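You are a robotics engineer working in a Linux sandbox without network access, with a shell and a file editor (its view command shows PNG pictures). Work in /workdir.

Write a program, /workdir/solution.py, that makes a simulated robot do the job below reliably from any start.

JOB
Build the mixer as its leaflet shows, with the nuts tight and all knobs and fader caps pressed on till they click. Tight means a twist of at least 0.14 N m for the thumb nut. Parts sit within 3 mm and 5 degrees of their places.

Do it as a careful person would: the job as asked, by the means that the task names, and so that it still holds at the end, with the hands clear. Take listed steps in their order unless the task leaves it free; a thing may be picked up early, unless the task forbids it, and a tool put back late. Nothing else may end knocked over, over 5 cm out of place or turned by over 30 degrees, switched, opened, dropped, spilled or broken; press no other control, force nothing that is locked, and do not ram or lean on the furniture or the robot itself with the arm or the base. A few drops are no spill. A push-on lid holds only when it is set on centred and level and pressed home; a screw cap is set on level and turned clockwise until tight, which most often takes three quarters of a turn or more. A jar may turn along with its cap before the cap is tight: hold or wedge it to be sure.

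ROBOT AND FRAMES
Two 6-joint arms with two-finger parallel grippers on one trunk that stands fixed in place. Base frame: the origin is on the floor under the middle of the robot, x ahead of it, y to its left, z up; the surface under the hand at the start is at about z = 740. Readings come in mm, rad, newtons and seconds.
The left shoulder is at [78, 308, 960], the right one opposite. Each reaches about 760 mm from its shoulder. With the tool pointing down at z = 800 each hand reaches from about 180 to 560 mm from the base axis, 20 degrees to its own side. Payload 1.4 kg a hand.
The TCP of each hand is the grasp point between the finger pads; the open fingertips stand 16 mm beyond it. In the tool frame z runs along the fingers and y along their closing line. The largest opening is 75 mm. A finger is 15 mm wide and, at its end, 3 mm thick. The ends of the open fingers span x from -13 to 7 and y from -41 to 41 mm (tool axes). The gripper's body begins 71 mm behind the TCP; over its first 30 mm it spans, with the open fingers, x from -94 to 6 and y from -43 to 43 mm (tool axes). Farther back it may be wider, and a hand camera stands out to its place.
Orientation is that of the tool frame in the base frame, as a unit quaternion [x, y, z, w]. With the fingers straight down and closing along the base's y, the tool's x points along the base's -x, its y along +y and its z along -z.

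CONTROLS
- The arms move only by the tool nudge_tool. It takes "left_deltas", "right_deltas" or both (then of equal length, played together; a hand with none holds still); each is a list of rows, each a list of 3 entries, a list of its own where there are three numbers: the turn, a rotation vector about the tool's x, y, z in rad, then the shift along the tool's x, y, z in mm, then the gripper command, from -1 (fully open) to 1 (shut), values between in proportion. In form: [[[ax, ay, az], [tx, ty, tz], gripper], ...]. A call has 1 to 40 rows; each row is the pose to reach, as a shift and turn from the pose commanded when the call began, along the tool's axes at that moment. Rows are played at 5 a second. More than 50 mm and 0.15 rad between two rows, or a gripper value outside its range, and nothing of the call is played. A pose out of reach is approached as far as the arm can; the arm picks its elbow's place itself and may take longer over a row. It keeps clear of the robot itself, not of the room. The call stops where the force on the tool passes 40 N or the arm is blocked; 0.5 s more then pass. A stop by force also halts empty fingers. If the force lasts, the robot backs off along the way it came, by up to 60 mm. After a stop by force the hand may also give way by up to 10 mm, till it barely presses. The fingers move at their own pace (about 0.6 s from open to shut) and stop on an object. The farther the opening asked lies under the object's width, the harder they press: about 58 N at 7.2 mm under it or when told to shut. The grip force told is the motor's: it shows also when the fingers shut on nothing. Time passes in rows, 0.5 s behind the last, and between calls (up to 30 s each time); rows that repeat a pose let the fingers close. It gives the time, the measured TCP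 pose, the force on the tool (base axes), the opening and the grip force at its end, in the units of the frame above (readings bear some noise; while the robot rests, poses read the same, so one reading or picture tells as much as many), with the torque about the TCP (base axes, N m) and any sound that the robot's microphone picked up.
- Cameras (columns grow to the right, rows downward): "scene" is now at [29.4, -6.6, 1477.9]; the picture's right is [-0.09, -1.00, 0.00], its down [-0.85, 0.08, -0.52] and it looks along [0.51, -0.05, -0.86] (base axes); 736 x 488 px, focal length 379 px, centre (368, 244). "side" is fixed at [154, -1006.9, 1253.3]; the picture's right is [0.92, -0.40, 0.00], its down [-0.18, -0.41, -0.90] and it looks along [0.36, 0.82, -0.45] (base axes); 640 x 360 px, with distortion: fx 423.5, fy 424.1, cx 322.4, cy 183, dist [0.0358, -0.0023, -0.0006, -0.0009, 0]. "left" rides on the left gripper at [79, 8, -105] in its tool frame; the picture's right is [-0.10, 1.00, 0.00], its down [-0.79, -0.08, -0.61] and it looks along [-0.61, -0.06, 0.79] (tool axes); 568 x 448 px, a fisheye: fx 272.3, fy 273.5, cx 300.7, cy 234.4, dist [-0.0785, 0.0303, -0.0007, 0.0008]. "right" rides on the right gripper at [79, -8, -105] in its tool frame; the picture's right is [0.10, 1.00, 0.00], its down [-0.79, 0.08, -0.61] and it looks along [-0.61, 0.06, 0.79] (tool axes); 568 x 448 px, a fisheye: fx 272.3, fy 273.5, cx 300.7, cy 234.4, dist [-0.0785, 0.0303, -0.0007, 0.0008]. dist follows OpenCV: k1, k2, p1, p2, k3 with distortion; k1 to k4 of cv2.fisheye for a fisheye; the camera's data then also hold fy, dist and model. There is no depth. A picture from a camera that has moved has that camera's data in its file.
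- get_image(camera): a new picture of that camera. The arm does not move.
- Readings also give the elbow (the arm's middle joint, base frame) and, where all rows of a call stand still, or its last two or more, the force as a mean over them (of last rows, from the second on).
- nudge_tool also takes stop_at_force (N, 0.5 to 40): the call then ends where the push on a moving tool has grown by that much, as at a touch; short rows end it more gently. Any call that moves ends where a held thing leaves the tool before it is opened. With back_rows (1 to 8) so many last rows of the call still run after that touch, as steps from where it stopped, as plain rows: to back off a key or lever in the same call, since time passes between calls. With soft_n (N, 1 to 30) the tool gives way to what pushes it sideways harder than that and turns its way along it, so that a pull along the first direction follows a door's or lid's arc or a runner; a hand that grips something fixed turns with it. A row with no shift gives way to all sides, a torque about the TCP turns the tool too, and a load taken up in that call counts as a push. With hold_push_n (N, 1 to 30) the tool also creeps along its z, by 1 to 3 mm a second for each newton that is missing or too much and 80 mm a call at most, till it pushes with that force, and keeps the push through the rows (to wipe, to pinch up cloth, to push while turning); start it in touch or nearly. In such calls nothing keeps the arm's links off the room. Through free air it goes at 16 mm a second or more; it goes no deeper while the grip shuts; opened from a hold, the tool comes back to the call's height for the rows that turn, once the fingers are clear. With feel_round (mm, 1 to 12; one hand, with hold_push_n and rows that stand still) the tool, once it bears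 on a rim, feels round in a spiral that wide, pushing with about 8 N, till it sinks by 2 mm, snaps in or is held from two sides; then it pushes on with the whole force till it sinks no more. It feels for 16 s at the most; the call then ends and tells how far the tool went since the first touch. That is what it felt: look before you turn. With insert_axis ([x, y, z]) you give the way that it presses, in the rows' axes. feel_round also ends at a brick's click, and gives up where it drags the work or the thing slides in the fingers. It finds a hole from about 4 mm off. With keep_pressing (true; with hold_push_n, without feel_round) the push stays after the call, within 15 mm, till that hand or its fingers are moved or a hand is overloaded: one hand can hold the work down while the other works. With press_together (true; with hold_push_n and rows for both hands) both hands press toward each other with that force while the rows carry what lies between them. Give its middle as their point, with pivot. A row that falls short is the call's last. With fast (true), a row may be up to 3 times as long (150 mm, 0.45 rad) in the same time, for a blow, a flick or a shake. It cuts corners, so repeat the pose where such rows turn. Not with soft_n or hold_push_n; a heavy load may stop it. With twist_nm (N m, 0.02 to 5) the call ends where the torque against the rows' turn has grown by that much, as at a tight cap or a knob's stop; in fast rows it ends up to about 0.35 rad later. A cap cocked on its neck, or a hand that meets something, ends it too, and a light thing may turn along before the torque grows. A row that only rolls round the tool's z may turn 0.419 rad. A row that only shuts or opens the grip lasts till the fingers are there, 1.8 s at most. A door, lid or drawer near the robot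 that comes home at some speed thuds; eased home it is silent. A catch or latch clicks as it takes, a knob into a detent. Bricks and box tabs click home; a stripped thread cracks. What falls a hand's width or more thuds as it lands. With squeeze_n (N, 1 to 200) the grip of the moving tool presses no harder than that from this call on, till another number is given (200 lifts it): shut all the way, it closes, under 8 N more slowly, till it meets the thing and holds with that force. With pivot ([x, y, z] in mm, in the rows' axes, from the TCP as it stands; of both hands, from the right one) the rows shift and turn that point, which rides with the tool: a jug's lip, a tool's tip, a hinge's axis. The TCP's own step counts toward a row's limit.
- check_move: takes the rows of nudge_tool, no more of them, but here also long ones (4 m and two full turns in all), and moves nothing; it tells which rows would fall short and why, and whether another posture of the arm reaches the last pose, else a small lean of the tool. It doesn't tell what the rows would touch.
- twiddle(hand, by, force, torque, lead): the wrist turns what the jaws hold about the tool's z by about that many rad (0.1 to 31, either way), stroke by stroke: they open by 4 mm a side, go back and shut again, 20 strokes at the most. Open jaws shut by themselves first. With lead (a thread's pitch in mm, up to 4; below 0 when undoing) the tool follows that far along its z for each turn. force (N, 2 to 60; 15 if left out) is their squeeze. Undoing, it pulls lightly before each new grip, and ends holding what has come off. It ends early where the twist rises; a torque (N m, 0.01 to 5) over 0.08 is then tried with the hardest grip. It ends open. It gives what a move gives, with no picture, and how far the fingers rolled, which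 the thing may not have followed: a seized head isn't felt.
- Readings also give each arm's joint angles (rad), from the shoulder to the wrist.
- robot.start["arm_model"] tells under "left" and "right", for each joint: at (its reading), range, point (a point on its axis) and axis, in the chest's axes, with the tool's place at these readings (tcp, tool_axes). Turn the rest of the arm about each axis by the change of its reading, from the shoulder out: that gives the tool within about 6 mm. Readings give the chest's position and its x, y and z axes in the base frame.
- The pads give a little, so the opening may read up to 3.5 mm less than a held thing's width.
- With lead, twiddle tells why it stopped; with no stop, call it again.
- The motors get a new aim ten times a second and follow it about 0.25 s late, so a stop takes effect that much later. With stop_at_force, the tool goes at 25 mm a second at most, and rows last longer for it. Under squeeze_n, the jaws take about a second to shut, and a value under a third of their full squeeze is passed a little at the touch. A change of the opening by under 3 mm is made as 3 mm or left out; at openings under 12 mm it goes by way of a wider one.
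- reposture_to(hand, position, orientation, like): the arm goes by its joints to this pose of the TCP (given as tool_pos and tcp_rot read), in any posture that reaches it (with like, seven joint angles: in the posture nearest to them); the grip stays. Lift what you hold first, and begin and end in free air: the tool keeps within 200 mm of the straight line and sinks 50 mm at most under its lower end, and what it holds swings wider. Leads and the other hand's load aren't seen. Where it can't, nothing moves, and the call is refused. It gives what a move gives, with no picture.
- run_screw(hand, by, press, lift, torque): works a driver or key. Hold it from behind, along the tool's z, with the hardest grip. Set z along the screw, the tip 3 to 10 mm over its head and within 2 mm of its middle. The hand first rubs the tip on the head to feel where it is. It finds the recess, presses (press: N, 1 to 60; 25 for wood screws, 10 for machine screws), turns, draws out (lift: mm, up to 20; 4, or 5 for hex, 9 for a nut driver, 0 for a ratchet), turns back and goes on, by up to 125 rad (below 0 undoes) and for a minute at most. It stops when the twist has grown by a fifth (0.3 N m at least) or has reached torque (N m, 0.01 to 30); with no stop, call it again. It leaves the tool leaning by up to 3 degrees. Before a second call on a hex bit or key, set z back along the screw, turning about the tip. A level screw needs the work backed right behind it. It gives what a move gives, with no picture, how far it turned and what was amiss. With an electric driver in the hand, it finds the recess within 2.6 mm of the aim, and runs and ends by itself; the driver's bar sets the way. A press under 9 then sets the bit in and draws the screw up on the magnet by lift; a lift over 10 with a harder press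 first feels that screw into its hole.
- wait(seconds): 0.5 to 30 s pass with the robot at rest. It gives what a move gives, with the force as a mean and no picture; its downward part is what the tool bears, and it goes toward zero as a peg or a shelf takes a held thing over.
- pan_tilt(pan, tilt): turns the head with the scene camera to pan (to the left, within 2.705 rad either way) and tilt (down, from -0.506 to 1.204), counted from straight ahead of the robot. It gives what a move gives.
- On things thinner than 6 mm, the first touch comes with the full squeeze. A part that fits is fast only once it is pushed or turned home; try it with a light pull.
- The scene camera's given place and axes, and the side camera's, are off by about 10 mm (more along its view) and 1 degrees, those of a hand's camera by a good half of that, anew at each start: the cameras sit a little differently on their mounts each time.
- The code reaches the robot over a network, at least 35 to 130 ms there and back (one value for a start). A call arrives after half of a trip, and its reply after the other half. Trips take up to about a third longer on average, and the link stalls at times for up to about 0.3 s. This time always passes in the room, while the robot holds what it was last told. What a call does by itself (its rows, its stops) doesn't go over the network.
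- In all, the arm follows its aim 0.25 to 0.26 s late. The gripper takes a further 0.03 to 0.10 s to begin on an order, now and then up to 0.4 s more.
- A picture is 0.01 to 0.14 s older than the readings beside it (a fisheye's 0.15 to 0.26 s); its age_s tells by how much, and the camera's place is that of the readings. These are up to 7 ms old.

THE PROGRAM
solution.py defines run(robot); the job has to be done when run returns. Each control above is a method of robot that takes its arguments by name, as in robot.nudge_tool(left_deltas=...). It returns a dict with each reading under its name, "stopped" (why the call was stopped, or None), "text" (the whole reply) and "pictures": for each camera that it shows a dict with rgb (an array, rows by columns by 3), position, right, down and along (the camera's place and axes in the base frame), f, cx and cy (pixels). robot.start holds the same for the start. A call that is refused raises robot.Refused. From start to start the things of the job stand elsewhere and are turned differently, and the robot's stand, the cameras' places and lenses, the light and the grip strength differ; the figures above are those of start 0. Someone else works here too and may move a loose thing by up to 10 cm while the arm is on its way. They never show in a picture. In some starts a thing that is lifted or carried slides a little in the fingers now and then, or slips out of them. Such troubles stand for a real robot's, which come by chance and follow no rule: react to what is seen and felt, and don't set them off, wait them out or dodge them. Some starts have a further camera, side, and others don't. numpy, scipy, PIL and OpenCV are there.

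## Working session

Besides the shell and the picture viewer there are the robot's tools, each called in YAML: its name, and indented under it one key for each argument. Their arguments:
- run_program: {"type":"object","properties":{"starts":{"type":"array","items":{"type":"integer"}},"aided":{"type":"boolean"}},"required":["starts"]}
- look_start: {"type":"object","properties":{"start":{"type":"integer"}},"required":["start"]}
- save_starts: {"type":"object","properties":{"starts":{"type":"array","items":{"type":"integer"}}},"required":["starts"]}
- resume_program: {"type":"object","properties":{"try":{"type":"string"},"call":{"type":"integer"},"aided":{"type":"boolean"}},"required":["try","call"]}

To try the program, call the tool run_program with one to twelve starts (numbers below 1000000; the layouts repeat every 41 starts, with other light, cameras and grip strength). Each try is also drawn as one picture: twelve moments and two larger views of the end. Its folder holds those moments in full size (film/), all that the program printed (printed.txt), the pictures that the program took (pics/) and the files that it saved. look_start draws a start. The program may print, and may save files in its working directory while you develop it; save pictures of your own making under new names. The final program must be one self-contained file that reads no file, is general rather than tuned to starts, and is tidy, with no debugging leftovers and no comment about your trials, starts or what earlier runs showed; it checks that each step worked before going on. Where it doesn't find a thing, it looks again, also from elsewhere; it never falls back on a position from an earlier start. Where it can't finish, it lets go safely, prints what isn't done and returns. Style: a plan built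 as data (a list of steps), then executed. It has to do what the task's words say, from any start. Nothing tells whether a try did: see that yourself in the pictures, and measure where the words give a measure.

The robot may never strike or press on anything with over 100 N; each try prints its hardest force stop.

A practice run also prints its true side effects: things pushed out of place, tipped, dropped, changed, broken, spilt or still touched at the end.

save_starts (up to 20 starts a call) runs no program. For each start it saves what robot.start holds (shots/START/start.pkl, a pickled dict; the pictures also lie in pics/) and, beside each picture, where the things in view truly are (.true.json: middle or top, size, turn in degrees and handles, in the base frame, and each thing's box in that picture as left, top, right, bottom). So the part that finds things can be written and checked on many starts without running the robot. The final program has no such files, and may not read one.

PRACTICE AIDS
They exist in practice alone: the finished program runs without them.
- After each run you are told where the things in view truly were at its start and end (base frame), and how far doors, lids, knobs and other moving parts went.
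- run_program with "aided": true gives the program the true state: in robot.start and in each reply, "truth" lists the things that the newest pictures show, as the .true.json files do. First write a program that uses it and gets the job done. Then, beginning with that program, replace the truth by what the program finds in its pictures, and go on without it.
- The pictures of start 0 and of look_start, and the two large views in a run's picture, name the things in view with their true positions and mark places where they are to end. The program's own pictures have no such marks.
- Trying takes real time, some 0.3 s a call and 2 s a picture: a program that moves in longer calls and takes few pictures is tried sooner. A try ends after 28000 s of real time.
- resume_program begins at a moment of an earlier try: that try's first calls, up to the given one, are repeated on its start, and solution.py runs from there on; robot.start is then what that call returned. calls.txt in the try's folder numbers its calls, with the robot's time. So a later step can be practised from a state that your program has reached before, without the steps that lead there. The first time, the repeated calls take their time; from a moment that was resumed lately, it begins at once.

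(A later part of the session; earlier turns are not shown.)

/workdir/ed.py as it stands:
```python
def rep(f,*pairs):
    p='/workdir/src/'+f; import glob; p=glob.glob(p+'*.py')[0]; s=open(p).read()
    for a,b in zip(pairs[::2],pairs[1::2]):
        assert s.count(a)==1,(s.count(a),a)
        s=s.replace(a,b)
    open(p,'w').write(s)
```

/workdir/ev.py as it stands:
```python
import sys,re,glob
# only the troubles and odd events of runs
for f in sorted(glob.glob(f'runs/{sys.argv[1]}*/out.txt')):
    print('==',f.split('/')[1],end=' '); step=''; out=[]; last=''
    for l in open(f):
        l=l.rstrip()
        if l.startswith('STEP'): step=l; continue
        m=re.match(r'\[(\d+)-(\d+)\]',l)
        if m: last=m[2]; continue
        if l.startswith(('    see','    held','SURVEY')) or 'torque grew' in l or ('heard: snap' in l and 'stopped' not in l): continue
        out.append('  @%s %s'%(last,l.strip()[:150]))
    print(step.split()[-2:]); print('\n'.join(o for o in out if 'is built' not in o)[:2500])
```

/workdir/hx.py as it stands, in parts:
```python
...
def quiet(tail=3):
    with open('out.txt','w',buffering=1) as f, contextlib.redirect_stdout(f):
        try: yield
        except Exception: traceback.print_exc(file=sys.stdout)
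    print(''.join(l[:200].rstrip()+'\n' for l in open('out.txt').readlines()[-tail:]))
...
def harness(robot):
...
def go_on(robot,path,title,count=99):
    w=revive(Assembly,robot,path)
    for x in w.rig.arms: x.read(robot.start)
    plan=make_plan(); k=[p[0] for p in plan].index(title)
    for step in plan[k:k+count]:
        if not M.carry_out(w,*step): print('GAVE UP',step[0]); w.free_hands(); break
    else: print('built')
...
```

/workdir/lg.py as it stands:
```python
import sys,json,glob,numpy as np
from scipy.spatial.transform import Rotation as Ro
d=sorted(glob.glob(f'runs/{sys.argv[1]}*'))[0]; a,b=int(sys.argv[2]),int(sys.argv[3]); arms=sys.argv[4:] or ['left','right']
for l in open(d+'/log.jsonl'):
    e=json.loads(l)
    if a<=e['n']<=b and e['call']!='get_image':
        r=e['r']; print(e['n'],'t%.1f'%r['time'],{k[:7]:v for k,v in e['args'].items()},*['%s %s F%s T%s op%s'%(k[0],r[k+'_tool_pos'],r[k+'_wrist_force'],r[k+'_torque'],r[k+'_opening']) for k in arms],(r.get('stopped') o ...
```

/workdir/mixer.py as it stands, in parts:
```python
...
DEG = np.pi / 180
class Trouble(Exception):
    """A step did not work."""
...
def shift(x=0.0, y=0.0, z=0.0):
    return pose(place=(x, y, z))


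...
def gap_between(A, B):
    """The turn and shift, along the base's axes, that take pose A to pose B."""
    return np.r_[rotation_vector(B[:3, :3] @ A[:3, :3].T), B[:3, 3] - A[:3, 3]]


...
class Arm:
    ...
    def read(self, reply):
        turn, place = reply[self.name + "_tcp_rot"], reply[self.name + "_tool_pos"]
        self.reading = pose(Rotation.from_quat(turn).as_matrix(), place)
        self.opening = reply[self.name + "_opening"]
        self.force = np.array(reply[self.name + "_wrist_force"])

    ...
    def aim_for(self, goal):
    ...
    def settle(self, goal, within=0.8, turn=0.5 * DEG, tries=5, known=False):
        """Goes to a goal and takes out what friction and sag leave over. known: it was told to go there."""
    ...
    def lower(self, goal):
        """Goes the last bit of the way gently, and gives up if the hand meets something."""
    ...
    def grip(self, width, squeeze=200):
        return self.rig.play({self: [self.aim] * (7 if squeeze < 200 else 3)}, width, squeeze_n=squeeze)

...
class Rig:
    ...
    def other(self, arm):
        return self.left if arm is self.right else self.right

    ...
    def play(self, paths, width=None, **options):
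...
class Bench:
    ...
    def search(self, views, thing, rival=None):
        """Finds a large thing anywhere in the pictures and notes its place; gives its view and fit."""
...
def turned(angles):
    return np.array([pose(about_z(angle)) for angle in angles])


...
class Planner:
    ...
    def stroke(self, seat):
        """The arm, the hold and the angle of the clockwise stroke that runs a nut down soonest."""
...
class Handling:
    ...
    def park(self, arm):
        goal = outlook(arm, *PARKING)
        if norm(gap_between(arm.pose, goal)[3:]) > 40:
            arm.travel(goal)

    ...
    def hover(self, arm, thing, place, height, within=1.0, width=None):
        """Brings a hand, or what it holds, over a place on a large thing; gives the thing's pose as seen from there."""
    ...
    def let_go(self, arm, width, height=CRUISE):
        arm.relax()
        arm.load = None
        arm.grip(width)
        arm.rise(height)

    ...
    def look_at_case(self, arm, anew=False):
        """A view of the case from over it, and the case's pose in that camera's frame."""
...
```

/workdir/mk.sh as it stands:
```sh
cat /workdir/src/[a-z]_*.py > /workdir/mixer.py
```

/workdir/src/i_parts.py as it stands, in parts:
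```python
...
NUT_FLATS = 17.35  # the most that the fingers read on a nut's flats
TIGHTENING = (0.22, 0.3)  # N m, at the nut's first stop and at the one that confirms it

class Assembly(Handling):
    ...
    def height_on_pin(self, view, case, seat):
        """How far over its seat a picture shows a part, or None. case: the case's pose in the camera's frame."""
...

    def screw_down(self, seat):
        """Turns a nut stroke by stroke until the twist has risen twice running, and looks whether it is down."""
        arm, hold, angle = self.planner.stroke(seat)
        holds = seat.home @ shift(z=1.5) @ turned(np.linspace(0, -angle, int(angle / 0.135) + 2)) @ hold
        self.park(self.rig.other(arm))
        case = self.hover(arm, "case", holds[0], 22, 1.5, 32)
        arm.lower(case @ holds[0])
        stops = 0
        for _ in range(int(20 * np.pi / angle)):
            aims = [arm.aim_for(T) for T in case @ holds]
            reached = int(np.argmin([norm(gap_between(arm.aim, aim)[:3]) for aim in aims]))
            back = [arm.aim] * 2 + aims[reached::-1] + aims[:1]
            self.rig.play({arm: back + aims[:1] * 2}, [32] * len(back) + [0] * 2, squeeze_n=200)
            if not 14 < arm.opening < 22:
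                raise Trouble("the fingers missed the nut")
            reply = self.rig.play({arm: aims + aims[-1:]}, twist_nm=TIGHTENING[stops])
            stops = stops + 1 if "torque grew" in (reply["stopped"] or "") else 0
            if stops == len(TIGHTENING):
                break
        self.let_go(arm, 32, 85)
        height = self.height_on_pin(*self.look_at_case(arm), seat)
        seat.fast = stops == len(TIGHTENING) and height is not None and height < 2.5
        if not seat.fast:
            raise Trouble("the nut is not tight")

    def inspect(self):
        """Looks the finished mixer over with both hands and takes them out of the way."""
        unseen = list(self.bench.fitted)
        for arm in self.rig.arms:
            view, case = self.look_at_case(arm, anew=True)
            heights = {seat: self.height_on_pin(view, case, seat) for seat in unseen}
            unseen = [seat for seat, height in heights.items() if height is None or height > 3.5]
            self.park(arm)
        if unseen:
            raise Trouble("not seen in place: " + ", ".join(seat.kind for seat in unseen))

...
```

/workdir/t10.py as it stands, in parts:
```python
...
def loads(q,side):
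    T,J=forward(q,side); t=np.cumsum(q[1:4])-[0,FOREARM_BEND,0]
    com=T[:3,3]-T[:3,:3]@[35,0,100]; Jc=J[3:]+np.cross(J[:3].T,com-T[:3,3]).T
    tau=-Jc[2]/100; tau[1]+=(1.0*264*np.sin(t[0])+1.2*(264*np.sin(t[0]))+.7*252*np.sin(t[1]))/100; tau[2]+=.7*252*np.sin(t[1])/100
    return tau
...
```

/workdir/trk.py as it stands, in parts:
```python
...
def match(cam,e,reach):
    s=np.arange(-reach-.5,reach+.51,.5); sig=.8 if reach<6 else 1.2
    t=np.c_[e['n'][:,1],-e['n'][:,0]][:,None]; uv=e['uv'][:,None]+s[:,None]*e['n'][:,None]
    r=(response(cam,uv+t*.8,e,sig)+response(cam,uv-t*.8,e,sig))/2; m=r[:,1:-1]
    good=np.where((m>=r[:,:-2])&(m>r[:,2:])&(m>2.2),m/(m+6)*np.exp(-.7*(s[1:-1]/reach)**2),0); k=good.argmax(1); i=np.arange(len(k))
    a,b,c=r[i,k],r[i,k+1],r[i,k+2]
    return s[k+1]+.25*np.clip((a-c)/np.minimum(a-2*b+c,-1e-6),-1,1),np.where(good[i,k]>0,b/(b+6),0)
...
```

```bash
cd /workdir && python3 - <<'E'
import json
for run in ['059_start86']:
  for l in open(f'runs/{run}/log.jsonl'):
    d=json.loads(l)
    if d['n'] in range(540,610) or d['n']>1180:
        for t in d['r'].get('truth') or []:
            if t['name']=='thumb nut' and t['centre'][2]>790 and (abs(t['centre'][0]-406)<8 and t['centre'][1]<0): print(d['n'],{k:v for k,v in t.items() if k not in('name','box','size')})
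E
python3 - <<'E'
import json,glob,collections
# final nut heights, yaw in all aided full runs
for f in sorted(glob.glob('/workdir/runs/05[3-9]_*/log.jsonl')):
    last={}
    for l in open(f):
        if '"truth"' not in l: continue
        d=json.loads(l)
        for t in d['r'].get('truth') or []:
            if t['name']=='thumb nut' and t['centre'][2]>790: last[(round(t['centre'][0]/60),round(t['centre'][1]/100))]=(t['centre'][2],t.get('foot_top_z'),t['yaw'])
    if len(last)>=4: print(f.split('/')[3],[v for v in last.values()][:6])
E
```

```text
540 {'centre': [407.0, -112.0, 811.0], 'yaw': 56.0, 'tilt': 0, 'foot_top_z': [805.0, 818.0]}
541 {'centre': [407.0, -112.0, 807.0], 'yaw': 56.0, 'tilt': 1, 'foot_top_z': [800.0, 814.0]}
542 {'centre': [407.0, -112.0, 807.0], 'yaw': 56.0, 'tilt': 1, 'foot_top_z': [800.0, 814.0]}
543 {'centre': [408.0, -112.0, 812.0], 'yaw': 56.0, 'tilt': 0, 'foot_top_z': [806.0, 819.0]}
544 {'centre': [409.0, -111.0, 810.0], 'yaw': 56.0, 'tilt': 0, 'foot_top_z': [804.0, 817.0]}
545 {'centre': [408.0, -111.0, 807.0], 'yaw': 55.0, 'tilt': 1, 'foot_top_z': [800.0, 814.0]}
546 {'centre': [408.0, -111.0, 807.0], 'yaw': 55.0, 'tilt': 1, 'foot_top_z': [800.0, 814.0]}
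547 {'centre': [408.0, -112.0, 811.0], 'yaw': 55.0, 'tilt': 0, 'foot_top_z': [804.0, 817.0]}
548 {'centre': [408.0, -112.0, 807.0], 'yaw': 55.0, 'tilt': 0, 'foot_top_z': [800.0, 814.0]}
549 {'centre': [408.0, -112.0, 807.0], 'yaw': 55.0, 'tilt': 0, 'foot_top_z': [800.0, 814.0]}
550 {'centre': [409.0, -111.0, 811.0], 'yaw': 55.0, 'tilt': 0, 'foot_top_z': [804.0, 817.0]}
551 {'centre': [409.0, -111.0, 807.0], 'yaw': 55.0, 'tilt': 0, 'foot_top_z': [800.0, 814.0]}
552 {'centre': [409.0, -111.0, 807.0], 'yaw': 55.0, 'tilt': 0, 'foot_top_z': [800.0, 814.0]}
553 {'centre': [407.0, -112.0, 812.0], 'yaw': 55.0, 'tilt': 0, 'foot_top_z': [806.0, 819.0]}
554 {'centre': [406.0, -112.0, 807.0], 'yaw': 55.0, 'tilt': 0, 'foot_top_z': [800.0, 814.0]}
555 {'centre': [406.0, -112.0, 807.0], 'yaw': 55.0, 'tilt': 0, 'foot_top_z': [800.0, 814.0]}
556 {'centre': [407.0, -110.0, 810.0], 'yaw': 55.0, 'tilt': 0, 'foot_top_z': [804.0, 817.0]}
557 {'centre': [406.0, -110.0, 805.0], 'yaw': 52.0, 'tilt': 0, 'foot_top_z': [798.0, 811.0]}
558 {'centre': [406.0, -110.0, 805.0], 'yaw': 52.0, 'tilt': 0, 'foot_top_z': [798.0, 811.0]}
559 {'centre': [406.0, -110.0, 805.0], 'yaw': -15.0, 'tilt': 0, 'foot_top_z': [798.0, 811.0]}
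560 {'centre': [406.0, -110.0, 805.0], 'yaw': -15.0, 'tilt': 0, 'foot_top_z': [798.0, 811.0]}
561 {'centre': [406.0, -110.0, 805.0], 'yaw': -15.0, 'tilt': 0, 'foot_top_z': [798.0, 811.0]}
562 {'centre': [406.0, -110.0, 805.0], 'yaw': -15.0, 'tilt': 0, 'foot_top_z': [798.0, 811.0]}
563 {'centre': [406.0, -110.0, 805.0], 'yaw': -15.0, 'tilt': 0, 'foot_top_z': [798.0, 811.0]}
564 {'centre': [406.0, -110.0, 805.0], 'yaw': -15.0, 'tilt': 0, 'foot_top_z': [798.0, 811.0]}
565 {'centre': [406.0, -110.0, 805.0], 'yaw': -15.0, 'tilt': 0, 'foot_top_z': [798.0, 811.0]}
566 {'centre': [406.0, -110.0, 805.0], 'yaw': -15.0, 'tilt': 0, 'foot_top_z': [798.0, 811.0]}
567 {'centre': [406.0, -110.0, 805.0], 'yaw': -15.0, 'tilt': 0, 'foot_top_z': [798.0, 811.0]}
568 {'centre': [406.0, -110.0, 805.0], 'yaw': -15.0, 'tilt': 0, 'foot_top_z': [798.0, 811.0]}
569 {'centre': [406.0, -110.0, 805.0], 'yaw': -15.0, 'tilt': 0, 'foot_top_z': [798.0, 811.0]}
570 {'centre': [406.0, -110.0, 805.0], 'yaw': -15.0, 'tilt': 0, 'foot_top_z': [798.0, 811.0]}
571 {'centre': [406.0, -110.0, 805.0], 'yaw': -15.0, 'tilt': 0, 'foot_top_z': [798.0, 811.0]}
572 {'centre': [406.0, -110.0, 805.0], 'yaw': -15.0, 'tilt': 0, 'foot_top_z': [798.0, 811.0]}
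573 {'centre': [406.0, -110.0, 805.0], 'yaw': -15.0, 'tilt': 0, 'foot_top_z': [798.0, 811.0]}
574 {'centre': [406.0, -110.0, 805.0], 'yaw': -15.0, 'tilt': 0, 'foot_top_z': [798.0, 811.0]}
575 {'centre': [406.0, -110.0, 805.0], 'yaw': -15.0, 'tilt': 0, 'foot_top_z': [798.0, 811.0]}
576 {'centre': [406.0, -110.0, 805.0], 'yaw': -15.0, 'tilt': 0, 'foot_top_z': [798.0, 811.0]}
577 {'centre': [406.0, -110.0, 804.0], 'yaw': 131.0, 'tilt': 0, 'foot_top_z': [798.0, 811.0]}
578 {'centre': [406.0, -110.0, 804.0], 'yaw': 131.0, 'tilt': 0, 'foot_top_z': [798.0, 811.0]}
579 {'centre': [406.0, -110.0, 804.0], 'yaw': -78.0, 'tilt': 0, 'foot_top_z': [797.0, 810.0]}
580 {'centre': [406.0, -110.0, 804.0], 'yaw': -78.0, 'tilt': 0, 'foot_top_z': [797.0, 810.0]}
581 {'centre': [406.0, -110.0, 803.0], 'yaw': 82.0, 'tilt': 0, 'foot_top_z': [797.0, 810.0]}
582 {'centre': [406.0, -110.0, 803.0], 'yaw': 82.0, 'tilt': 0, 'foot_top_z': [797.0, 810.0]}
583 {'centre': [406.0, -110.0, 802.0], 'yaw': -128.0, 'tilt': 0, 'foot_top_z': [796.0, 809.0]}
584 {'centre': [406.0, -110.0, 802.0], 'yaw': -128.0, 'tilt': 0, 'foot_top_z': [796.0, 809.0]}
585 {'centre': [406.0, -110.0, 802.0], 'yaw': 25.0, 'tilt': 0, 'foot_top_z': [795.0, 808.0]}
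586 {'centre': [406.0, -110.0, 802.0], 'yaw': 23.0, 'tilt': 0, 'foot_top_z': [795.0, 808.0]}
587 {'centre': [406.0, -110.0, 802.0], 'yaw': -112.0, 'tilt': 0, 'foot_top_z': [795.0, 808.0]}
588 {'centre': [406.0, -110.0, 802.0], 'yaw': -112.0, 'tilt': 0, 'foot_top_z': [795.0, 808.0]}
589 {'centre': [406.0, -110.0, 801.0], 'yaw': 38.0, 'tilt': 0, 'foot_top_z': [794.0, 807.0]}
590 {'centre': [406.0, -110.0, 801.0], 'yaw': 37.0, 'tilt': 0, 'foot_top_z': [794.0, 807.0]}
591 {'centre': [406.0, -110.0, 800.0], 'yaw': 179.0, 'tilt': 0, 'foot_top_z': [794.0, 807.0]}
592 {'centre': [406.0, -110.0, 800.0], 'yaw': -180.0, 'tilt': 0, 'foot_top_z': [794.0, 807.0]}
593 {'centre': [406.0, -111.0, 800.0], 'yaw': 107.0, 'tilt': 0, 'foot_top_z': [794.0, 807.0]}
594 {'centre': [406.0, -111.0, 800.0], 'yaw': 112.0, 'tilt': 0, 'foot_top_z': [794.0, 807.0]}
595 {'centre': [406.0, -111.0, 800.0], 'yaw': 56.0, 'tilt': 0, 'foot_top_z': [793.0, 806.0]}
596 {'centre': [406.0, -111.0, 800.0], 'yaw': 66.0, 'tilt': 0, 'foot_top_z': [793.0, 807.0]}
597 {'centre': [406.0, -111.0, 800.0], 'yaw': 11.0, 'tilt': 0, 'foot_top_z': [793.0, 806.0]}
598 {'centre': [406.0, -111.0, 800.0], 'yaw': 11.0, 'tilt': 0, 'foot_top_z': [793.0, 806.0]}
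599 {'centre': [406.0, -111.0, 800.0], 'yaw': 11.0, 'tilt': 0, 'foot_top_z': [793.0, 806.0]}
600 {'centre': [406.0, -111.0, 800.0], 'yaw': 12.0, 'tilt': 0, 'foot_top_z': [793.0, 806.0]}
601 {'centre': [406.0, -111.0, 800.0], 'yaw': 12.0, 'tilt': 0, 'foot_top_z': [793.0, 806.0]}
602 {'centre': [406.0, -111.0, 800.0], 'yaw': 12.0, 'tilt': 0, 'foot_top_z': [793.0, 806.0]}
603 {'centre': [406.0, -111.0, 800.0], 'yaw': 12.0, 'tilt': 0, 'foot_top_z': [793.0, 806.0]}
604 {'centre': [406.0, -111.0, 800.0], 'yaw': 12.0, 'tilt': 0, 'foot_top_z': [793.0, 806.0]}
605 {'centre': [406.0, -111.0, 800.0], 'yaw': 12.0, 'tilt': 0, 'foot_top_z': [793.0, 806.0]}
606 {'centre': [406.0, -111.0, 800.0], 'yaw': 12.0, 'tilt': 0, 'foot_top_z': [793.0, 806.0]}
607 {'centre': [406.0, -111.0, 800.0], 'yaw': 12.0, 'tilt': 0, 'foot_top_z': [793.0, 806.0]}
608 {'centre': [406.0, -111.0, 800.0], 'yaw': 12.0, 'tilt': 0, 'foot_top_z': [793.0, 806.0]}
609 {'centre': [406.0, -111.0, 800.0], 'yaw': 12.0, 'tilt': 0, 'foot_top_z': [793.0, 806.0]}
1181 {'centre': [406.0, -111.0, 800.0], 'yaw': 12.0, 'tilt': 0, 'foot_top_z': [793.0, 806.0]}
1182 {'centre': [406.0, -111.0, 800.0], 'yaw': 12.0, 'tilt': 0, 'foot_top_z': [793.0, 806.0]}
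1183 {'centre': [406.0, -111.0, 800.0], 'yaw': 12.0, 'tilt': 0, 'foot_top_z': [793.0, 806.0]}
1184 {'centre': [406.0, -111.0, 800.0], 'yaw': 12.0, 'tilt': 0, 'foot_top_z': [793.0, 806.0]}
1185 {'centre': [406.0, -111.0, 800.0], 'yaw': 12.0, 'tilt': 0, 'foot_top_z': [793.0, 806.0]}
1186 {'centre': [406.0, -111.0, 800.0], 'yaw': 12.0, 'tilt': 0, 'foot_top_z': [793.0, 806.0]}
1187 {'centre': [406.0, -111.0, 800.0], 'yaw': 12.0, 'tilt': 0, 'foot_top_z': [793.0, 806.0]}
1188 {'centre': [406.0, -111.0, 800.0], 'yaw': 12.0, 'tilt': 0, 'foot_top_z': [793.0, 806.0]}
1189 {'centre': [406.0, -111.0, 800.0], 'yaw': 12.0, 'tilt': 0, 'foot_top_z': [793.0, 806.0]}
1190 {'centre': [406.0, -111.0, 800.0], 'yaw': 12.0, 'tilt': 0, 'foot_top_z': [793.0, 806.0]}
1191 {'centre': [406.0, -111.0, 800.0], 'yaw': 12.0, 'tilt': 0, 'foot_top_z': [793.0, 806.0]}
1192 {'centre': [406.0, -111.0, 800.0], 'yaw': 12.0, 'tilt': 0, 'foot_top_z': [793.0, 806.0]}
1193 {'centre': [406.0, -111.0, 800.0], 'yaw': 12.0, 'tilt': 0, 'foot_top_z': [793.0, 806.0]}
1194 {'centre': [406.0, -111.0, 800.0], 'yaw': 12.0, 'tilt': 0, 'foot_top_z': [793.0, 806.0]}
1195 {'centre': [406.0, -111.0, 800.0], 'yaw': 12.0, 'tilt': 0, 'foot_top_z': [793.0, 806.0]}
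1196 {'centre': [406.0, -111.0, 800.0], 'yaw': 12.0, 'tilt': 0, 'foot_top_z': [793.0, 806.0]}
1197 {'centre': [406.0, -111.0, 800.0], 'yaw': 12.0, 'tilt': 0, 'foot_top_z': [793.0, 806.0]}
1198 {'centre': [406.0, -111.0, 800.0], 'yaw': 12.0, 'tilt': 0, 'foot_top_z': [793.0, 806.0]}
1199 {'centre': [406.0, -111.0, 800.0], 'yaw': 12.0, 'tilt': 0, 'foot_top_z': [793.0, 806.0]}
053_start63 [(799.0, [792.0, 805.0], -7.0), (799.0, [792.0, 805.0], -58.0), (799.0, [792.0, 805.0], 2.0), (799.0, [792.0, 805.0], -3.0)]
054_start63 [(799.0, [792.0, 805.0], -7.0), (799.0, [792.0, 805.0], -58.0), (799.0, [792.0, 805.0], 2.0), (799.0, [792.0, 805.0], -3.0)]
055_start64 [(799.0, [792.0, 805.0], 150.0), (799.0, [792.0, 805.0], -41.0), (799.0, [792.0, 805.0], -10.0), (799.0, [792.0, 805.0], -177.0)]
055_start65 [(825.0, [819.0, 832.0], -90.0), (799.0, [792.0, 805.0], -100.0), (799.0, [792.0, 805.0], -164.0), (799.0, [792.0, 805.0], 3.0), (799.0, [792.0, 805.0], -104.0)]
055_start83 [(799.0, [792.0, 805.0], -145.0), (799.0, [792.0, 805.0], 100.0), (799.0, [792.0, 805.0], -4.0), (823.0, [816.0, 830.0], -71.0), (799.0, [792.0, 806.0], -96.0), (799.0, [792.0, 805.0], -115.0)]
055_start84 [(799.0, [792.0, 805.0], 5.0), (804.0, [798.0, 811.0], -137.0), (799.0, [792.0, 805.0], 175.0), (799.0, [792.0, 805.0], -91.0), (799.0, [792.0, 806.0], -21.0), (799.0, [792.0, 805.0], -50.0)]
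055_start99 [(799.0, [792.0, 805.0], -173.0), (799.0, [792.0, 805.0], 159.0), (799.0, [792.0, 805.0], -169.0), (799.0, [792.0, 805.0], 53.0)]
056_start98 [(799.0, [792.0, 805.0], 110.0), (799.0, [792.0, 805.0], 127.0), (812.0, [806.0, 819.0], 154.0), (799.0, [792.0, 805.0], 34.0), (799.0, [792.0, 805.0], -115.0)]
059_start85 [(799.0, [792.0, 805.0], -157.0), (799.0, [793.0, 806.0], -154.0), (811.0, [805.0, 818.0], -110.0), (799.0, [792.0, 805.0], -129.0), (799.0, [792.0, 805.0], 76.0), (799.0, [792.0, 805.0], -133.0)]
059_start86 [(799.0, [792.0, 805.0], -172.0), (799.0, [792.0, 805.0], -41.0), (800.0, [793.0, 806.0], 12.0), (799.0, [792.0, 805.0], 99.0)]
059_start87 [(799.0, [792.0, 805.0], 107.0), (799.0, [792.0, 805.0], 96.0), (799.0, [792.0, 805.0], -145.0), (799.0, [792.0, 805.0], 46.0)]
059_start88 [(799.0, [792.0, 805.0], -116.0), (799.0, [792.0, 805.0], -143.0), (799.0, [792.0, 805.0], -144.0), (799.0, [792.0, 805.0], 148.0)]
059_start89 [(799.0, [792.0, 805.0], 62.0), (799.0, [792.0, 805.0], -102.0), (799.0, [792.0, 805.0], 170.0), (799.0, [792.0, 805.0], -176.0)]
059_start90 [(799.0, [792.0, 805.0], -161.0), (799.0, [792.0, 805.0], -133.0), (799.0, [792.0, 805.0], -5.0), (799.0, [792.0, 805.0], -4.0), (799.0, [792.0, 805.0], 120.0)]
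059_start93 [(814.0, [804.0, 824.0], -142.0), (799.0, [792.0, 805.0], -94.0), (799.0, [792.0, 805.0], 86.0), (807.0, [800.0, 814.0], 111.0), (799.0, [792.0, 805.0], -102.0), (799.0, [793.0, 806.0], -85.0)]
```

```bash
cd /workdir && python3 - <<'E'
import json,numpy as np
from scipy.spatial.transform import Rotation as R
np.set_printoptions(precision=2,suppress=True)
for l in open('runs/059_start86/log.jsonl'):
    d=json.loads(l)
    if 584<=d['n']<=599:
        r=d['r']; print(d['n'],r['right_tool_pos'],R.from_quat(r['right_tcp_rot']).as_euler('ZYX',degrees=True),r['right_joint angles'],r.get('stopped'),r['extra'])
E
```

```text
584 [405.1, -115.3, 807.5] [-48.06   5.96 178.72] [0.559, 0.618, 0.0, 1.705, 0.859, 1.471, -1.747] None []
585 [407.5, -111.2, 809.3] [ 102.69    2.   -178.23] [0.4, 0.625, 0.0, 1.698, 0.855, 1.6, 1.751] None []
586 [406.1, -116.1, 807.3] [-48.01   5.44 178.7 ] [0.56, 0.618, 0.0, 1.705, 0.857, 1.48, -1.747] None []
587 [402.6, -111.9, 809.8] [176.67   0.88 178.83] [0.443, 0.724, 0.0, 1.527, 0.867, 1.559, 0.501] stopped in row 20 (right hand): the torque grew by the amount asked; the commanded pose is now the measured one []
588 [400.5, -112.0, 807.3] [-47.14   7.25 179.71] [0.562, 0.599, 0.0, 1.737, 0.836, 1.447, -1.758] None []
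589 [408.1, -117.4, 808.7] [ 103.35    3.23 -179.05] [0.396, 0.611, 0.0, 1.721, 0.834, 1.623, 1.735] None []
590 [400.9, -112.6, 807.4] [-47.3    7.06 179.54] [0.562, 0.6, 0.0, 1.735, 0.838, 1.452, -1.756] None []
591 [408.3, -117.1, 808.6] [ 103.35    3.07 -179.07] [0.394, 0.611, 0.0, 1.719, 0.836, 1.621, 1.733] None []
592 [399.3, -111.2, 807.1] [-47.3    7.72 179.62] [0.562, 0.6, 0.0, 1.735, 0.84, 1.44, -1.756] None []
593 [421.4, -108.5, 809.4] [175.96   6.1  177.37] [0.44, 0.705, 0.0, 1.548, 0.771, 1.583, 0.508] stopped in row 20 (right hand): the held thing left the tool; the commanded pose is now the measured one []
594 [405.3, -117.5, 806.9] [-47.88   5.17 179.21] [0.56, 0.607, 0.0, 1.728, 0.836, 1.485, -1.749] None []
595 [403.1, -118.5, 808.1] [-103.78    3.4   178.44] [0.541, 0.688, 0.0, 1.588, 0.845, 1.51, -0.789] stopped in row 10 (right hand): the torque grew by the amount asked; the commanded pose is now the measured one []
596 [407.0, -118.5, 806.7] [-47.6    4.99 179.68] [0.557, 0.604, 0.0, 1.737, 0.824, 1.485, -1.756] None []
597 [402.6, -120.9, 808.2] [-103.78    2.7   178.04] [0.539, 0.693, 0.0, 1.581, 0.857, 1.513, -0.791] stopped in row 10 (right hand): the torque grew by the amount asked; the commanded pose is now the measured one []
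598 [401.9, -120.8, 807.5] [-103.53    3.32  178.38] [0.539, 0.684, 0.0, 1.599, 0.84, 1.51, -0.796] None []
599 [401.7, -120.4, 807.7] [-103.2     3.88  178.98] [0.539, 0.672, 0.0, 1.62, 0.819, 1.51, -0.799] None []
```

```bash
cd /workdir && cat > t87.py <<'E'
import json,glob,re,sys,numpy as np
# for each screw_down: strokes with the true turn of the nut, stop rows, and the true foot height
for f in sorted(glob.glob(f'/workdir/runs/{sys.argv[1]}*/out.txt')):
    spans=[(int(m[1]),int(m[2]),l.strip()) for l in open(f) if (m:=re.match(r'\[(\d+)-(\d+)\] screw_down',l))]
    if not spans: continue
    log={}
    for l in open(f.replace('out.txt','log.jsonl')):
        d=json.loads(l)
        if any(a<=d['n']<=b for a,b,_ in spans): log[d['n']]=d
    for a,b,t in spans:
        out=[]; prev=None; spot=None
        for n in range(a,b+1):
            d=log.get(n)
            if not d: continue
            side='left' if 'left_deltas' in d['args'] else 'right'
            if 'twist_nm' in d['args']:
                p=d['r'][side+'_tool_pos']; ns=[x for x in d['r'].get('truth') or [] if x['name']=='thumb nut']
                if not ns: continue
                x=min(ns,key=lambda x:np.hypot(x['centre'][0]-p[0],x['centre'][1]-p[1]))
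                x0=min([y for y in log[n-1]['r']['truth'] if y['name']=='thumb nut'],key=lambda x:np.hypot(x['centre'][0]-p[0],x['centre'][1]-p[1]))
                turn=(x0['yaw']-x['yaw']+20)%360-20; s=d['r'].get('stopped') or ''
                row=re.search(r'row (\d+)',s)
                out.append('%d%s'%(turn,('[r%s/%d%s]'%(row[1],d['args'][side+'_deltas'],'' if 'torque' in s else '!') if row else '')))
        if out: print(f.split('/')[3][:11],a,side[0],x['foot_top_z'],' '.join(out[-6:]),'n%d'%len(out),'RAISED' if 'RAISED' in t else '')
E
python3 t87.py '05[3-9]'
```

```text
055_start64 361 r [792.0, 805.0] 216 222 225 225 30[r6/32] 13[r4/32] n11 
055_start64 429 r [792.0, 805.0] 211 205 212 210 162[r25/30] 14[r4/30] n11 
055_start64 498 r [792.0, 805.0] 210 211 200 213 2[r4/30] 14[r8/30] n12 
055_start64 600 r [792.0, 805.0] 206[r30/30] 201 213 208 177[r26/30] 8[r4/30] n11 
055_start65 339 r [792.0, 805.0] 225 226 224 225 16[r4/32] 3[r5/32] n11 
055_start65 397 r [792.0, 805.0] 212 205 212 212 144[r24/30] 11[r8/30] n11 
055_start65 449 r [792.0, 805.0] 210 213 208 208 207[r29/30] 8[r5/30] n11 
055_start65 523 r [792.0, 805.0] 225 225 225 225 29[r6/32] 8[r4/32] n11 
055_start83 319 r [792.0, 805.0] 223 224 226 224 18[r4/32] 8[r6/32] n11 
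055_start83 385 r [792.0, 805.0] 206 212 212 207 152[r22/30] 3[r5/30] n11 
055_start83 444 r [792.0, 805.0] 212 196 218 210 149[r23/30] 6[r4/30] n11 
055_start83 520 r [792.0, 805.0] 210 211 207 211 151[r22/30] 6[r4/30] n11 
055_start84 302 r [792.0, 805.0] 211 211 198 214 142[r21/30] 17[r4/30] n11 
055_start84 359 r [792.0, 805.0] 211 210 201 214 164[r24/30] 11[r4/30] n11 
055_start84 416 r [792.0, 805.0] 211 208 211 210 5[r5/30] 8[r6/30] n12 
055_start84 502 r [792.0, 805.0] 211 210 207 211 165[r24/30] 4[r4/30] n11 
055_start98 303 r [792.0, 805.0] 211 205 210 213 142[r23/30] 11[r7/30] n11 
055_start99 335 r [792.0, 805.0] 211 207 211 211 151[r24/30] 15[r4/30] n11 
055_start99 402 r [792.0, 805.0] 211 206 210 211 190[r29/30] 3[r4/30] n11 
055_start99 460 r [792.0, 805.0] 207 211 211 205 146[r21/30] 6[r4/30] n11 
055_start99 522 r [792.0, 805.0] 207 211 211 206 154[r22/30] 2[r4/30] n11 
056_start98 42 r [792.0, 805.0] 212 205 212 212 173[r27/30] 9[r5/30] n11 
056_start98 112 r [792.0, 805.0] 207 211 212 205 209[r30/30] 8[r8/30] n11 
056_start98 186 r [792.0, 805.0] 224 224 224 225 37[r7/32] 12[r4/32] n11 
059_start85 382 r [792.0, 805.0] 212 207 212 212 144[r24/30] 7[r4/30] n11 
059_start85 474 r [792.0, 805.0] 212 212 205 211 163[r24/30] 6[r5/30] n11 
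059_start85 547 r [792.0, 805.0] 225 225 224 225 222[r32/32] 13[r4/32] n10 
059_start85 622 r [792.0, 805.0] 151 146 148 150 120[r18/22] 7[r4/22] n15 
059_start86 369 r [792.0, 805.0] 211 212 205 211 13[r4/30] 10[r4/30] n12 
059_start86 442 r [792.0, 805.0] 101 104 106 101 21[r8/16] 13[r4/16] n22 
059_start86 569 r [793.0, 806.0] 135[r20/30] 210 218 73[r20/30!] 56[r10/30] 55[r10/30] n11 
059_start86 638 r [792.0, 805.0] 135 135 135 135 69[r11/20] 9[r4/20] n17 
059_start87 393 r [792.0, 805.0] 209 208 212 206 162[r23/30] 13[r8/30] n11 
059_start87 462 r [792.0, 805.0] 210 212 207 211 161[r23/30] 9[r5/30] n11 
059_start87 537 r [792.0, 805.0] 210 199 212 207 157[r23/30] 10[r7/30] n11 
059_start87 603 r [792.0, 805.0] 191 195 198 182 114[r19/28] 12[r4/28] n12 
059_start88 427 r [792.0, 805.0] 225 225 224 224 32[r6/32] 8[r4/32] n11 
059_start88 494 r [792.0, 805.0] 224 224 226 224 28[r6/32] 7[r4/32] n11 
059_start88 558 r [792.0, 805.0] 209 199 213 203 160[r23/30] 9[r7/30] n11 
059_start88 628 r [792.0, 805.0] 225 225 225 224 222[r32/32] 14[r4/32] n10 
059_start89 284 r [792.0, 805.0] 211 197 213 208 156[r23/30] 14[r8/30] n11 
059_start89 347 r [792.0, 805.0] 212 211 207 211 167[r24/30] 4[r5/30] n11 
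059_start89 409 r [792.0, 805.0] 211 198 215 210 156[r23/30] 10[r8/30] n11 
059_start89 475 r [792.0, 805.0] 207 212 206 211 165[r24/30] 8[r5/30] n11 
059_start90 303 r [792.0, 805.0] 225 225 224 225 23[r5/32] 11[r7/32] n11 
059_start90 365 r [792.0, 805.0] 208 211 212 208 152[r22/30] 5[r5/30] n11 
059_start90 444 r [792.0, 805.0] 213 206 211 213 138[r23/30] 7[r6/30] n11 
059_start90 513 r [792.0, 805.0] 225 225 225 225 28[r6/32] 11[r8/32] n11 
059_start93 440 r [792.0, 805.0] 204 212 207 210 192[r27/30] 14[r4/30] n11 
059_start93 563 r [792.0, 805.0] 194 200 190 195 94[r14/28] 12[r4/28] n12 
059_start93 632 r [792.0, 805.0] 212 206 211 210 143[r23/30] 10[r7/30] n11 
059_start93 795 r [792.0, 805.0] 225 225 225 225 89[r14/32] 10[r4/32] n11 
```

```bash
cd /workdir && cat > t88.py <<'E'
import json,glob,re,sys,numpy as np
from scipy.spatial.transform import Rotation as R
# confirming strokes: hand's measured turn vs the nut's true turn, and the drift of the start place
for f in sorted(glob.glob(f'/workdir/runs/{sys.argv[1]}*/out.txt')):
    spans=[(int(m[1]),int(m[2]),l.strip()) for l in open(f) if (m:=re.match(r'\[(\d+)-(\d+)\] screw_down',l))]
    if not spans: continue
    log={}
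    for l in open(f.replace('out.txt','log.jsonl')):
        d=json.loads(l)
        if any(a<=d['n']<=b for a,b,_ in spans): log[d['n']]=d
    res=[]
    for a,b,t in spans:
        out=[]; p0=None
        for n in range(a,b+1):
            d=log.get(n)
            if not d or 'twist_nm' not in d['args']: continue
            side='left' if 'left_deltas' in d['args'] else 'right'; r=d['r']; q=log[n-1]['r']
            p=r[side+'_tool_pos']; near=lambda r:min([x for x in r['truth'] if x['name']=='thumb nut'],key=lambda x:np.hypot(x['centre'][0]-p[0],x['centre'][1]-p[1]))
            turn=(near(q)['yaw']-near(r)['yaw']+20)%360-20; s=r.get('stopped') or ''
            hand=-(R.from_quat(r[side+'_tcp_rot'])*R.from_quat(q[side+'_tcp_rot']).inv()).as_rotvec(degrees=True)[2]
            if p0 is None: p0=np.array(q[side+'_tool_pos'])
            if d['args']['twist_nm']>.25: out.append('%d/%d d%.0f T%.2f'%(hand%360,turn,np.linalg.norm(np.array(q[side+'_tool_pos'])-p0),r[side+'_torque'][2]))
        res.append(' ; '.join(out))
    print(f.split('/')[3][:11],' | '.join(res))
E
python3 t88.py '05[3-9]'; python3 t88.py '04[3-9]'; python3 t88.py '05[0-2]'
```

```text
055_start64 10/13 d1 T-0.05 | 11/14 d1 T-0.01 | 38/14 d3 T-0.15 | 209/201 d1 T0.02 ; 8/8 d1 T-0.14
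055_start65 19/3 d1 T-0.10 | 36/11 d2 T-0.21 | 19/8 d1 T-0.11 | 6/8 d2 T-0.07
055_start83 25/8 d1 T-0.16 | 18/3 d2 T-0.12 | 10/6 d1 T-0.18 | 4/6 d2 T-0.13
055_start84 15/17 d3 T0.06 | 17/11 d1 T-0.10 | 28/8 d2 T-0.16 | 16/4 d3 T-0.09
055_start98 35/11 d2 T-0.07
055_start99 12/15 d1 T-0.01 | 210/214 d3 T-0.01 ; 8/3 d1 T-0.10 | 11/6 d3 T-0.11 | 14/2 d1 T-0.11
056_start98 17/9 d2 T-0.16 | 35/8 d2 T-0.09 | 8/12 d2 T0.13
050_start50 12/14 d1 T-0.18 | 7/9 d3 T-0.15 | 32/10 d4 T-0.20 | 10/3 d2 T-0.20
050_start59 12/8 d1 T-0.15 | 15/7 d2 T-0.11 | 18/4 d1 T-0.09 | 8/10 d1 T-0.05
050_start60 14/7 d2 T-0.17 | 8/13 d2 T-0.12 | 10/14 d1 T0.03 | 17/8 d2 T-0.27
050_start61 10/5 d1 T-0.13 | 6/8 d4 T-0.09 | 28/8 d2 T-0.11 | 33/9 d2 T-0.13
050_start62 13/3 d1 T-0.15 | 32/9 d1 T-0.13 | 6/8 d1 T-0.26 | 24/4 d2 T-0.18
050_start63 24/10 d1 T-0.15 | 17/9 d1 T-0.10 | 29/10 d1 T-0.08 | 9/13 d1 T-0.04Traceback (most recent call last):
  File "/workdir/t88.py", line 19, in <module>
    turn=(near(q)['yaw']-near(r)['yaw']+20)%360-20; s=r.get('stopped') or ''
          ~~~~^^^
  File "/workdir/t88.py", line 18, in <lambda>
    p=r[side+'_tool_pos']; near=lambda r:min([x for x in r['truth'] if x['name']=='thumb nut'],key=lambda x:np.hypot(x['centre'][0]-p[0],x['centre'][1]-p[1]))
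                                                         ~^^^^^^^^^
KeyError: 'truth'
```

```bash
cd /workdir && cat ed.py && python3 - <<'E'
from ed import rep
import re
s=open('src/i_parts.py').read()
a=s.index('    def screw_down(self, seat):'); b=s.index('    def inspect(self):')
s=s[:a]+'''    def turn_nut(self, arm, arc, first, torque):
        """One stroke along an arc of tool poses, from its pose `first` on; gives how far it got if the twist stopped it."""
        reached = int(np.argmin([norm(gap_between(arm.pose, T)[:3]) for T in arc]))
        back = arc[np.linspace(reached, first, abs(reached - first) + 1).round().astype(int)]
        self.rig.play({arm: [arm.aim] * 2 + [arm.aim_for(T) for T in (*back, arc[first])]}, 32)
        arm.settle(arc[first], 2, 3 * DEG, 3, known=True)
        arm.grip(0)
        if not 14 < arm.opening < 22:
            raise Trouble("the fingers missed the nut")
        start = arm.pose
        reply = self.rig.play({arm: [arm.aim_for(T) for T in (*arc[first:], arc[-1])]}, twist_nm=torque)
        return norm(gap_between(start, arm.pose)[:3]) if "torque grew" in (reply["stopped"] or "") else None

    def screw_down(self, seat):
        """Turns a nut stroke by stroke until the twist rises, and looks whether it is down.

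        A hand that meets something is stopped, too; a tight nut stops it at once, wherever the stroke begins.
        """
        arm, hold, angle = self.planner.stroke(seat)
        holds = seat.home @ shift(z=1.5) @ turned(np.linspace(0, -angle, int(angle / 0.135) + 2)) @ hold
        self.park(self.rig.other(arm))
        case = self.hover(arm, "case", holds[0], 22, 1.5, 32)
        arm.lower(case @ holds[0])
        checks, stops = [(0, RUNNING_TWIST), (0, FINAL_TWIST), (max(len(holds) // 2 - 5, 0), FINAL_TWIST)], 0
        for _ in range(int(20 * np.pi / angle) + len(checks)):
            turn = self.turn_nut(arm, case @ holds, *checks[stops])
            stops = 0 if turn is None else stops + 1 if turn < 42 * DEG else 1
            if stops == len(checks):
                break
        self.let_go(arm, 32, 85)
        height = self.height_on_pin(*self.look_at_case(arm), seat)
        seat.fast = stops == len(checks) and height is not None and height < 2.5
        if not seat.fast:
            raise Trouble("the nut is not tight")

'''+s[b:]
s=s.replace('TIGHTENING = (0.22, 0.3)  # N m, at the nut\'s first stop and at the one that confirms it','RUNNING_TWIST, FINAL_TWIST = 0.22, 0.3  # N m, at which a nut\'s strokes stop')
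open('src/i_parts.py','w').write(s)
E
sh mk.sh; grep -n 'STEP thumb' runs/059_start86/out.txt; ls runs/059_start86/*.pkl
```

```text
def rep(f,*pairs):
    p='/workdir/src/'+f; import glob; p=glob.glob(p+'*.py')[0]; s=open(p).read()
    for a,b in zip(pairs[::2],pairs[1::2]):
        assert s.count(a)==1,(s.count(a),a)
        s=s.replace(a,b)
    open(p,'w').write(s)
98:STEP thumb nut 1 #327 t492
121:STEP thumb nut 2 #403 t736
142:STEP thumb nut 3 #497 t996
173:STEP thumb nut 4 #602 t1275
runs/059_start86/st_0.pkl
runs/059_start86/st_1035.pkl
runs/059_start86/st_1129.pkl
runs/059_start86/st_1164.pkl
runs/059_start86/st_157.pkl
runs/059_start86/st_182.pkl
runs/059_start86/st_207.pkl
runs/059_start86/st_225.pkl
runs/059_start86/st_246.pkl
runs/059_start86/st_327.pkl
runs/059_start86/st_403.pkl
runs/059_start86/st_497.pkl
runs/059_start86/st_602.pkl
runs/059_start86/st_681.pkl
runs/059_start86/st_713.pkl
runs/059_start86/st_742.pkl
runs/059_start86/st_778.pkl
runs/059_start86/st_808.pkl
runs/059_start86/st_838.pkl
runs/059_start86/st_897.pkl
runs/059_start86/st_967.pkl
runs/059_start86/st_996.pkl
runs/059_start86/st_s1193.pkl
runs/059_start86/st_s24.pkl
runs/059_start86/views.pkl
```

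```bash
cd /workdir && python3 - <<'E'
from ed import rep
rep('i','(max(len(holds) // 2 - 5, 0), FINAL_TWIST)','(len(holds) // 3, FINAL_TWIST)')
E
sh mk.sh; cat > solution.py <<'E'
import sys; sys.path.insert(0,'/workdir')
from hx import *
def run(robot):
  with quiet(1):
    robot=harness(robot)
    go_on(robot,'/workdir/runs/059_start86/st_497.pkl','thumb nut 3',2)
E
```

```text
(no output)
```

resume_program:
  try: "059_start86"
  call: 497
  aided: true

```text
start 86: the program ran to its end; ended at 1559 s after 233 calls; force stops 0; side effects: none; picture: runs/062_start86/film.png
truly, at the start (base frame, mm): mixer case middle [675.0, -14.0, 770.0], turned -95.0 degrees; channel card middle [650.0, 355.0, 776.0], turned -89.0 degrees; channel card middle [653.0, 223.0, 776.0], turned -89.0 degrees; channel card middle [651.0, 311.0, 776.0], turned -89.0 degrees; main card middle [652.0, 267.0, 776.0], turned -89.0 degrees; faceplate middle [760.0, -406.0, 758.0], turned 40.0 degrees; thumb nut middle [444.0, 172.0, 746.0], turned -15.0 degrees; thumb nut middle [479.0, 123.0, 746.0], turned 175.0 degrees; thumb nut middle [439.0, 23.0, 746.0], turned 36.0 degrees; thumb nut middle [451.0, -285.0, 746.0], turned 57.0 degrees; red knob middle [427.0, 128.0, 749.0], turned 143.0 degrees; red knob middle [532.0, 392.0, 749.0], turned 116.0 degrees; red knob middle [493.0, -247.0, 749.0], turned -136.0 degrees; blue knob middle [440.0, -162.0, 749.0], turned 127.0 degrees; blue knob middle [521.0, -59.0, 749.0], turned -40.0 degrees; blue knob middle [444.0, -49.0, 749.0], turned 83.0 degrees
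truly, at the end (base frame, mm): mixer case middle [483.0, -1.0, 770.0], turned -91.0 degrees; channel card middle [484.0, 68.0, 778.0], turned -91.0 degrees; channel card middle [483.0, -23.0, 778.0], turned -91.0 degrees; channel card middle [483.0, 23.0, 778.0], turned -90.0 degrees; main card middle [482.0, -70.0, 778.0], turned -91.0 degrees; faceplate middle [484.0, -1.0, 808.0], turned -91.0 degrees; thumb nut middle [560.0, 110.0, 799.0], turned -43.0 degrees; thumb nut middle [408.0, 111.0, 799.0], turned -175.0 degrees; thumb nut middle [558.0, -112.0, 799.0], turned 97.0 degrees; thumb nut middle [406.0, -111.0, 799.0], turned 33.0 degrees; red knob middle [422.0, 308.0, 749.0], turned 172.0 degrees; red knob middle [532.0, 392.0, 749.0], turned 116.0 degrees; red knob middle [493.0, -247.0, 749.0], turned -136.0 degrees; blue knob middle [471.0, -186.0, 749.0], turned 127.0 degrees; blue knob middle [425.0, -394.0, 749.0], turned 170.0 degrees; blue knob middle [424.0, -335.0, 749.0], turned 54.0 degrees
built
```

```bash
cd /workdir && python3 t87.py 062; python3 t88.py 062; python3 ev.py 062; grep screw_down runs/062*/out.txt; python3 lg.py 062 100 124 right | cut -c1-200
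```

```text
062_start86 72 r [792.0, 805.0] 208 210 209 8[r5/30] 11[r7/30] 3[r4/21] n13 
062_start86 165 r [792.0, 805.0] 134 134 134 75[r12/20] 11[r4/20] 1[r4/14] n18 
062_start86 32/11 d1 T-0.15 ; 12/3 d4 T-0.18 | 13/11 d1 T-0.11 ; 15/1 d6 T-0.10
== 062_start86 ['#124', 't1292']
  @233 built
[72-124] screw_down nut@111,-76 -> 
[165-233] screw_down nut@111,76 -> 
100 t1217.2 {'right_d': 30, 'twist_n': 0.22} r [407.8, -112.3, 811.0] F[1.8, 2.7, -1.5] T[0.03, -0.14, 0.05] op17.8 
101 t1224.5 {'right_d': 32} r [405.5, -116.0, 809.6] F[2.8, 1.6, 0.2] T[-0.01, -0.01, -0.04] op31.8 
102 t1225.9 {'right_d': 3, 'squeeze': 200} r [405.7, -115.9, 809.6] F[0.7, -0.7, -0.2] T[-0.21, 0.23, -0.04] op17.8 
103 t1232.5 {'right_d': 30, 'twist_n': 0.22} r [407.4, -111.9, 810.8] F[2.2, 1.8, -0.9] T[-0.24, 0.26, 0.01] op17.7 
104 t1239.8 {'right_d': 32} r [405.2, -115.5, 809.9] F[-0.9, -0.8, -0.2] T[0.01, -0.03, -0.01] op31.7 
105 t1241.2 {'right_d': 3, 'squeeze': 200} r [405.4, -116.3, 809.8] F[2.4, 0.6, 0.6] T[-0.07, 0.03, -0.01] op16.9 
106 t1247.9 {'right_d': 30, 'twist_n': 0.22} r [407.5, -112.2, 811.1] F[-0.6, 2.9, -3.5] T[-0.07, -0.13, 0.0] op16.9 
107 t1255.1 {'right_d': 32} r [405.6, -116.0, 809.5] F[2.1, 0.6, -1.9] T[-0.01, 0.0, -0.03] op31.9 
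108 t1256.5 {'right_d': 3, 'squeeze': 200} r [405.4, -115.9, 809.5] F[2.3, 0.8, 0.1] T[-0.15, 0.14, -0.03] op17.8 
109 t1263.3 {'right_d': 30, 'twist_n': 0.22} r [407.9, -112.2, 811.3] F[7.2, 2.4, -2.1] T[-0.07, 0.53, 0.22] op17.8 
110 t1270.5 {'right_d': 32} r [404.9, -116.4, 809.8] F[0.1, 0.6, 0.2] T[0.01, 0.02, -0.03] op31.8 
111 t1271.9 {'right_d': 3, 'squeeze': 200} r [405.4, -116.0, 809.9] F[-1.9, -2.1, -0.2] T[0.04, -0.08, 0.0] op17.7 
112 t1274.0 {'right_d': 30, 'twist_n': 0.22} r [404.3, -115.0, 810.2] F[4.6, 3.5, 0.1] T[-0.27, 0.05, -0.05] op16.8 stopped in row 5 (right hand): the torque grew by the amount
113 t1276.2 {'right_d': 7} r [402.8, -119.2, 807.0] F[2.2, 0.2, 0.8] T[0.01, -0.09, -0.01] op31.7 
114 t1277.2 {'right_d': 2} r [404.1, -115.1, 808.6] F[-4.2, -2.2, 1.1] T[-0.04, -0.04, -0.07] op31.8 
115 t1278.6 {'right_d': 3, 'squeeze': 200} r [404.1, -115.0, 808.3] F[-1.9, -1.1, 0.0] T[-0.02, -0.06, 0.01] op17.9 
116 t1281.0 {'right_d': 30, 'twist_n': 0.3} r [404.2, -113.5, 808.8] F[1.8, 1.7, 0.2] T[-0.06, -0.05, -0.15] op16.7 stopped in row 7 (right hand): the torque grew by the amount
117 t1283.7 {'right_d': 9} r [403.6, -112.2, 809.8] F[-2.5, -2.0, -0.3] T[0.04, 0.01, 0.0] op31.7 
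118 t1284.7 {'right_d': 2} r [405.3, -112.7, 810.0] F[-2.5, -0.7, 0.5] T[0.01, 0.0, 0.02] op31.7 
119 t1286.0 {'right_d': 3, 'squeeze': 200} r [404.9, -112.3, 810.3] F[-2.2, -1.1, -0.1] T[0.07, -0.07, 0.01] op17.5 
120 t1287.5 {'right_d': 21, 'twist_n': 0.3} r [405.1, -112.1, 810.6] F[-3.6, 0.0, -0.4] T[-0.09, -0.06, -0.18] op16.7 stopped in row 4 (right hand): the torque grew by the amount
121 t1288.7 {'right_d': 3} r [404.9, -111.7, 810.6] F[-3.1, -2.1, 0.1] T[0.04, -0.11, -0.01] op16.7 
122 t1290.1 {'right_d': 3, 'squeeze': 200} r [404.8, -112.4, 810.5] F[1.7, 1.8, -0.6] T[-0.01, 0.0, -0.01] op31.7 
123 t1291.5 {'right_d': 4} r [404.9, -112.4, 832.0] F[-0.1, -0.3, -0.5] T[0.02, 0.0, 0.05] op31.7 
```

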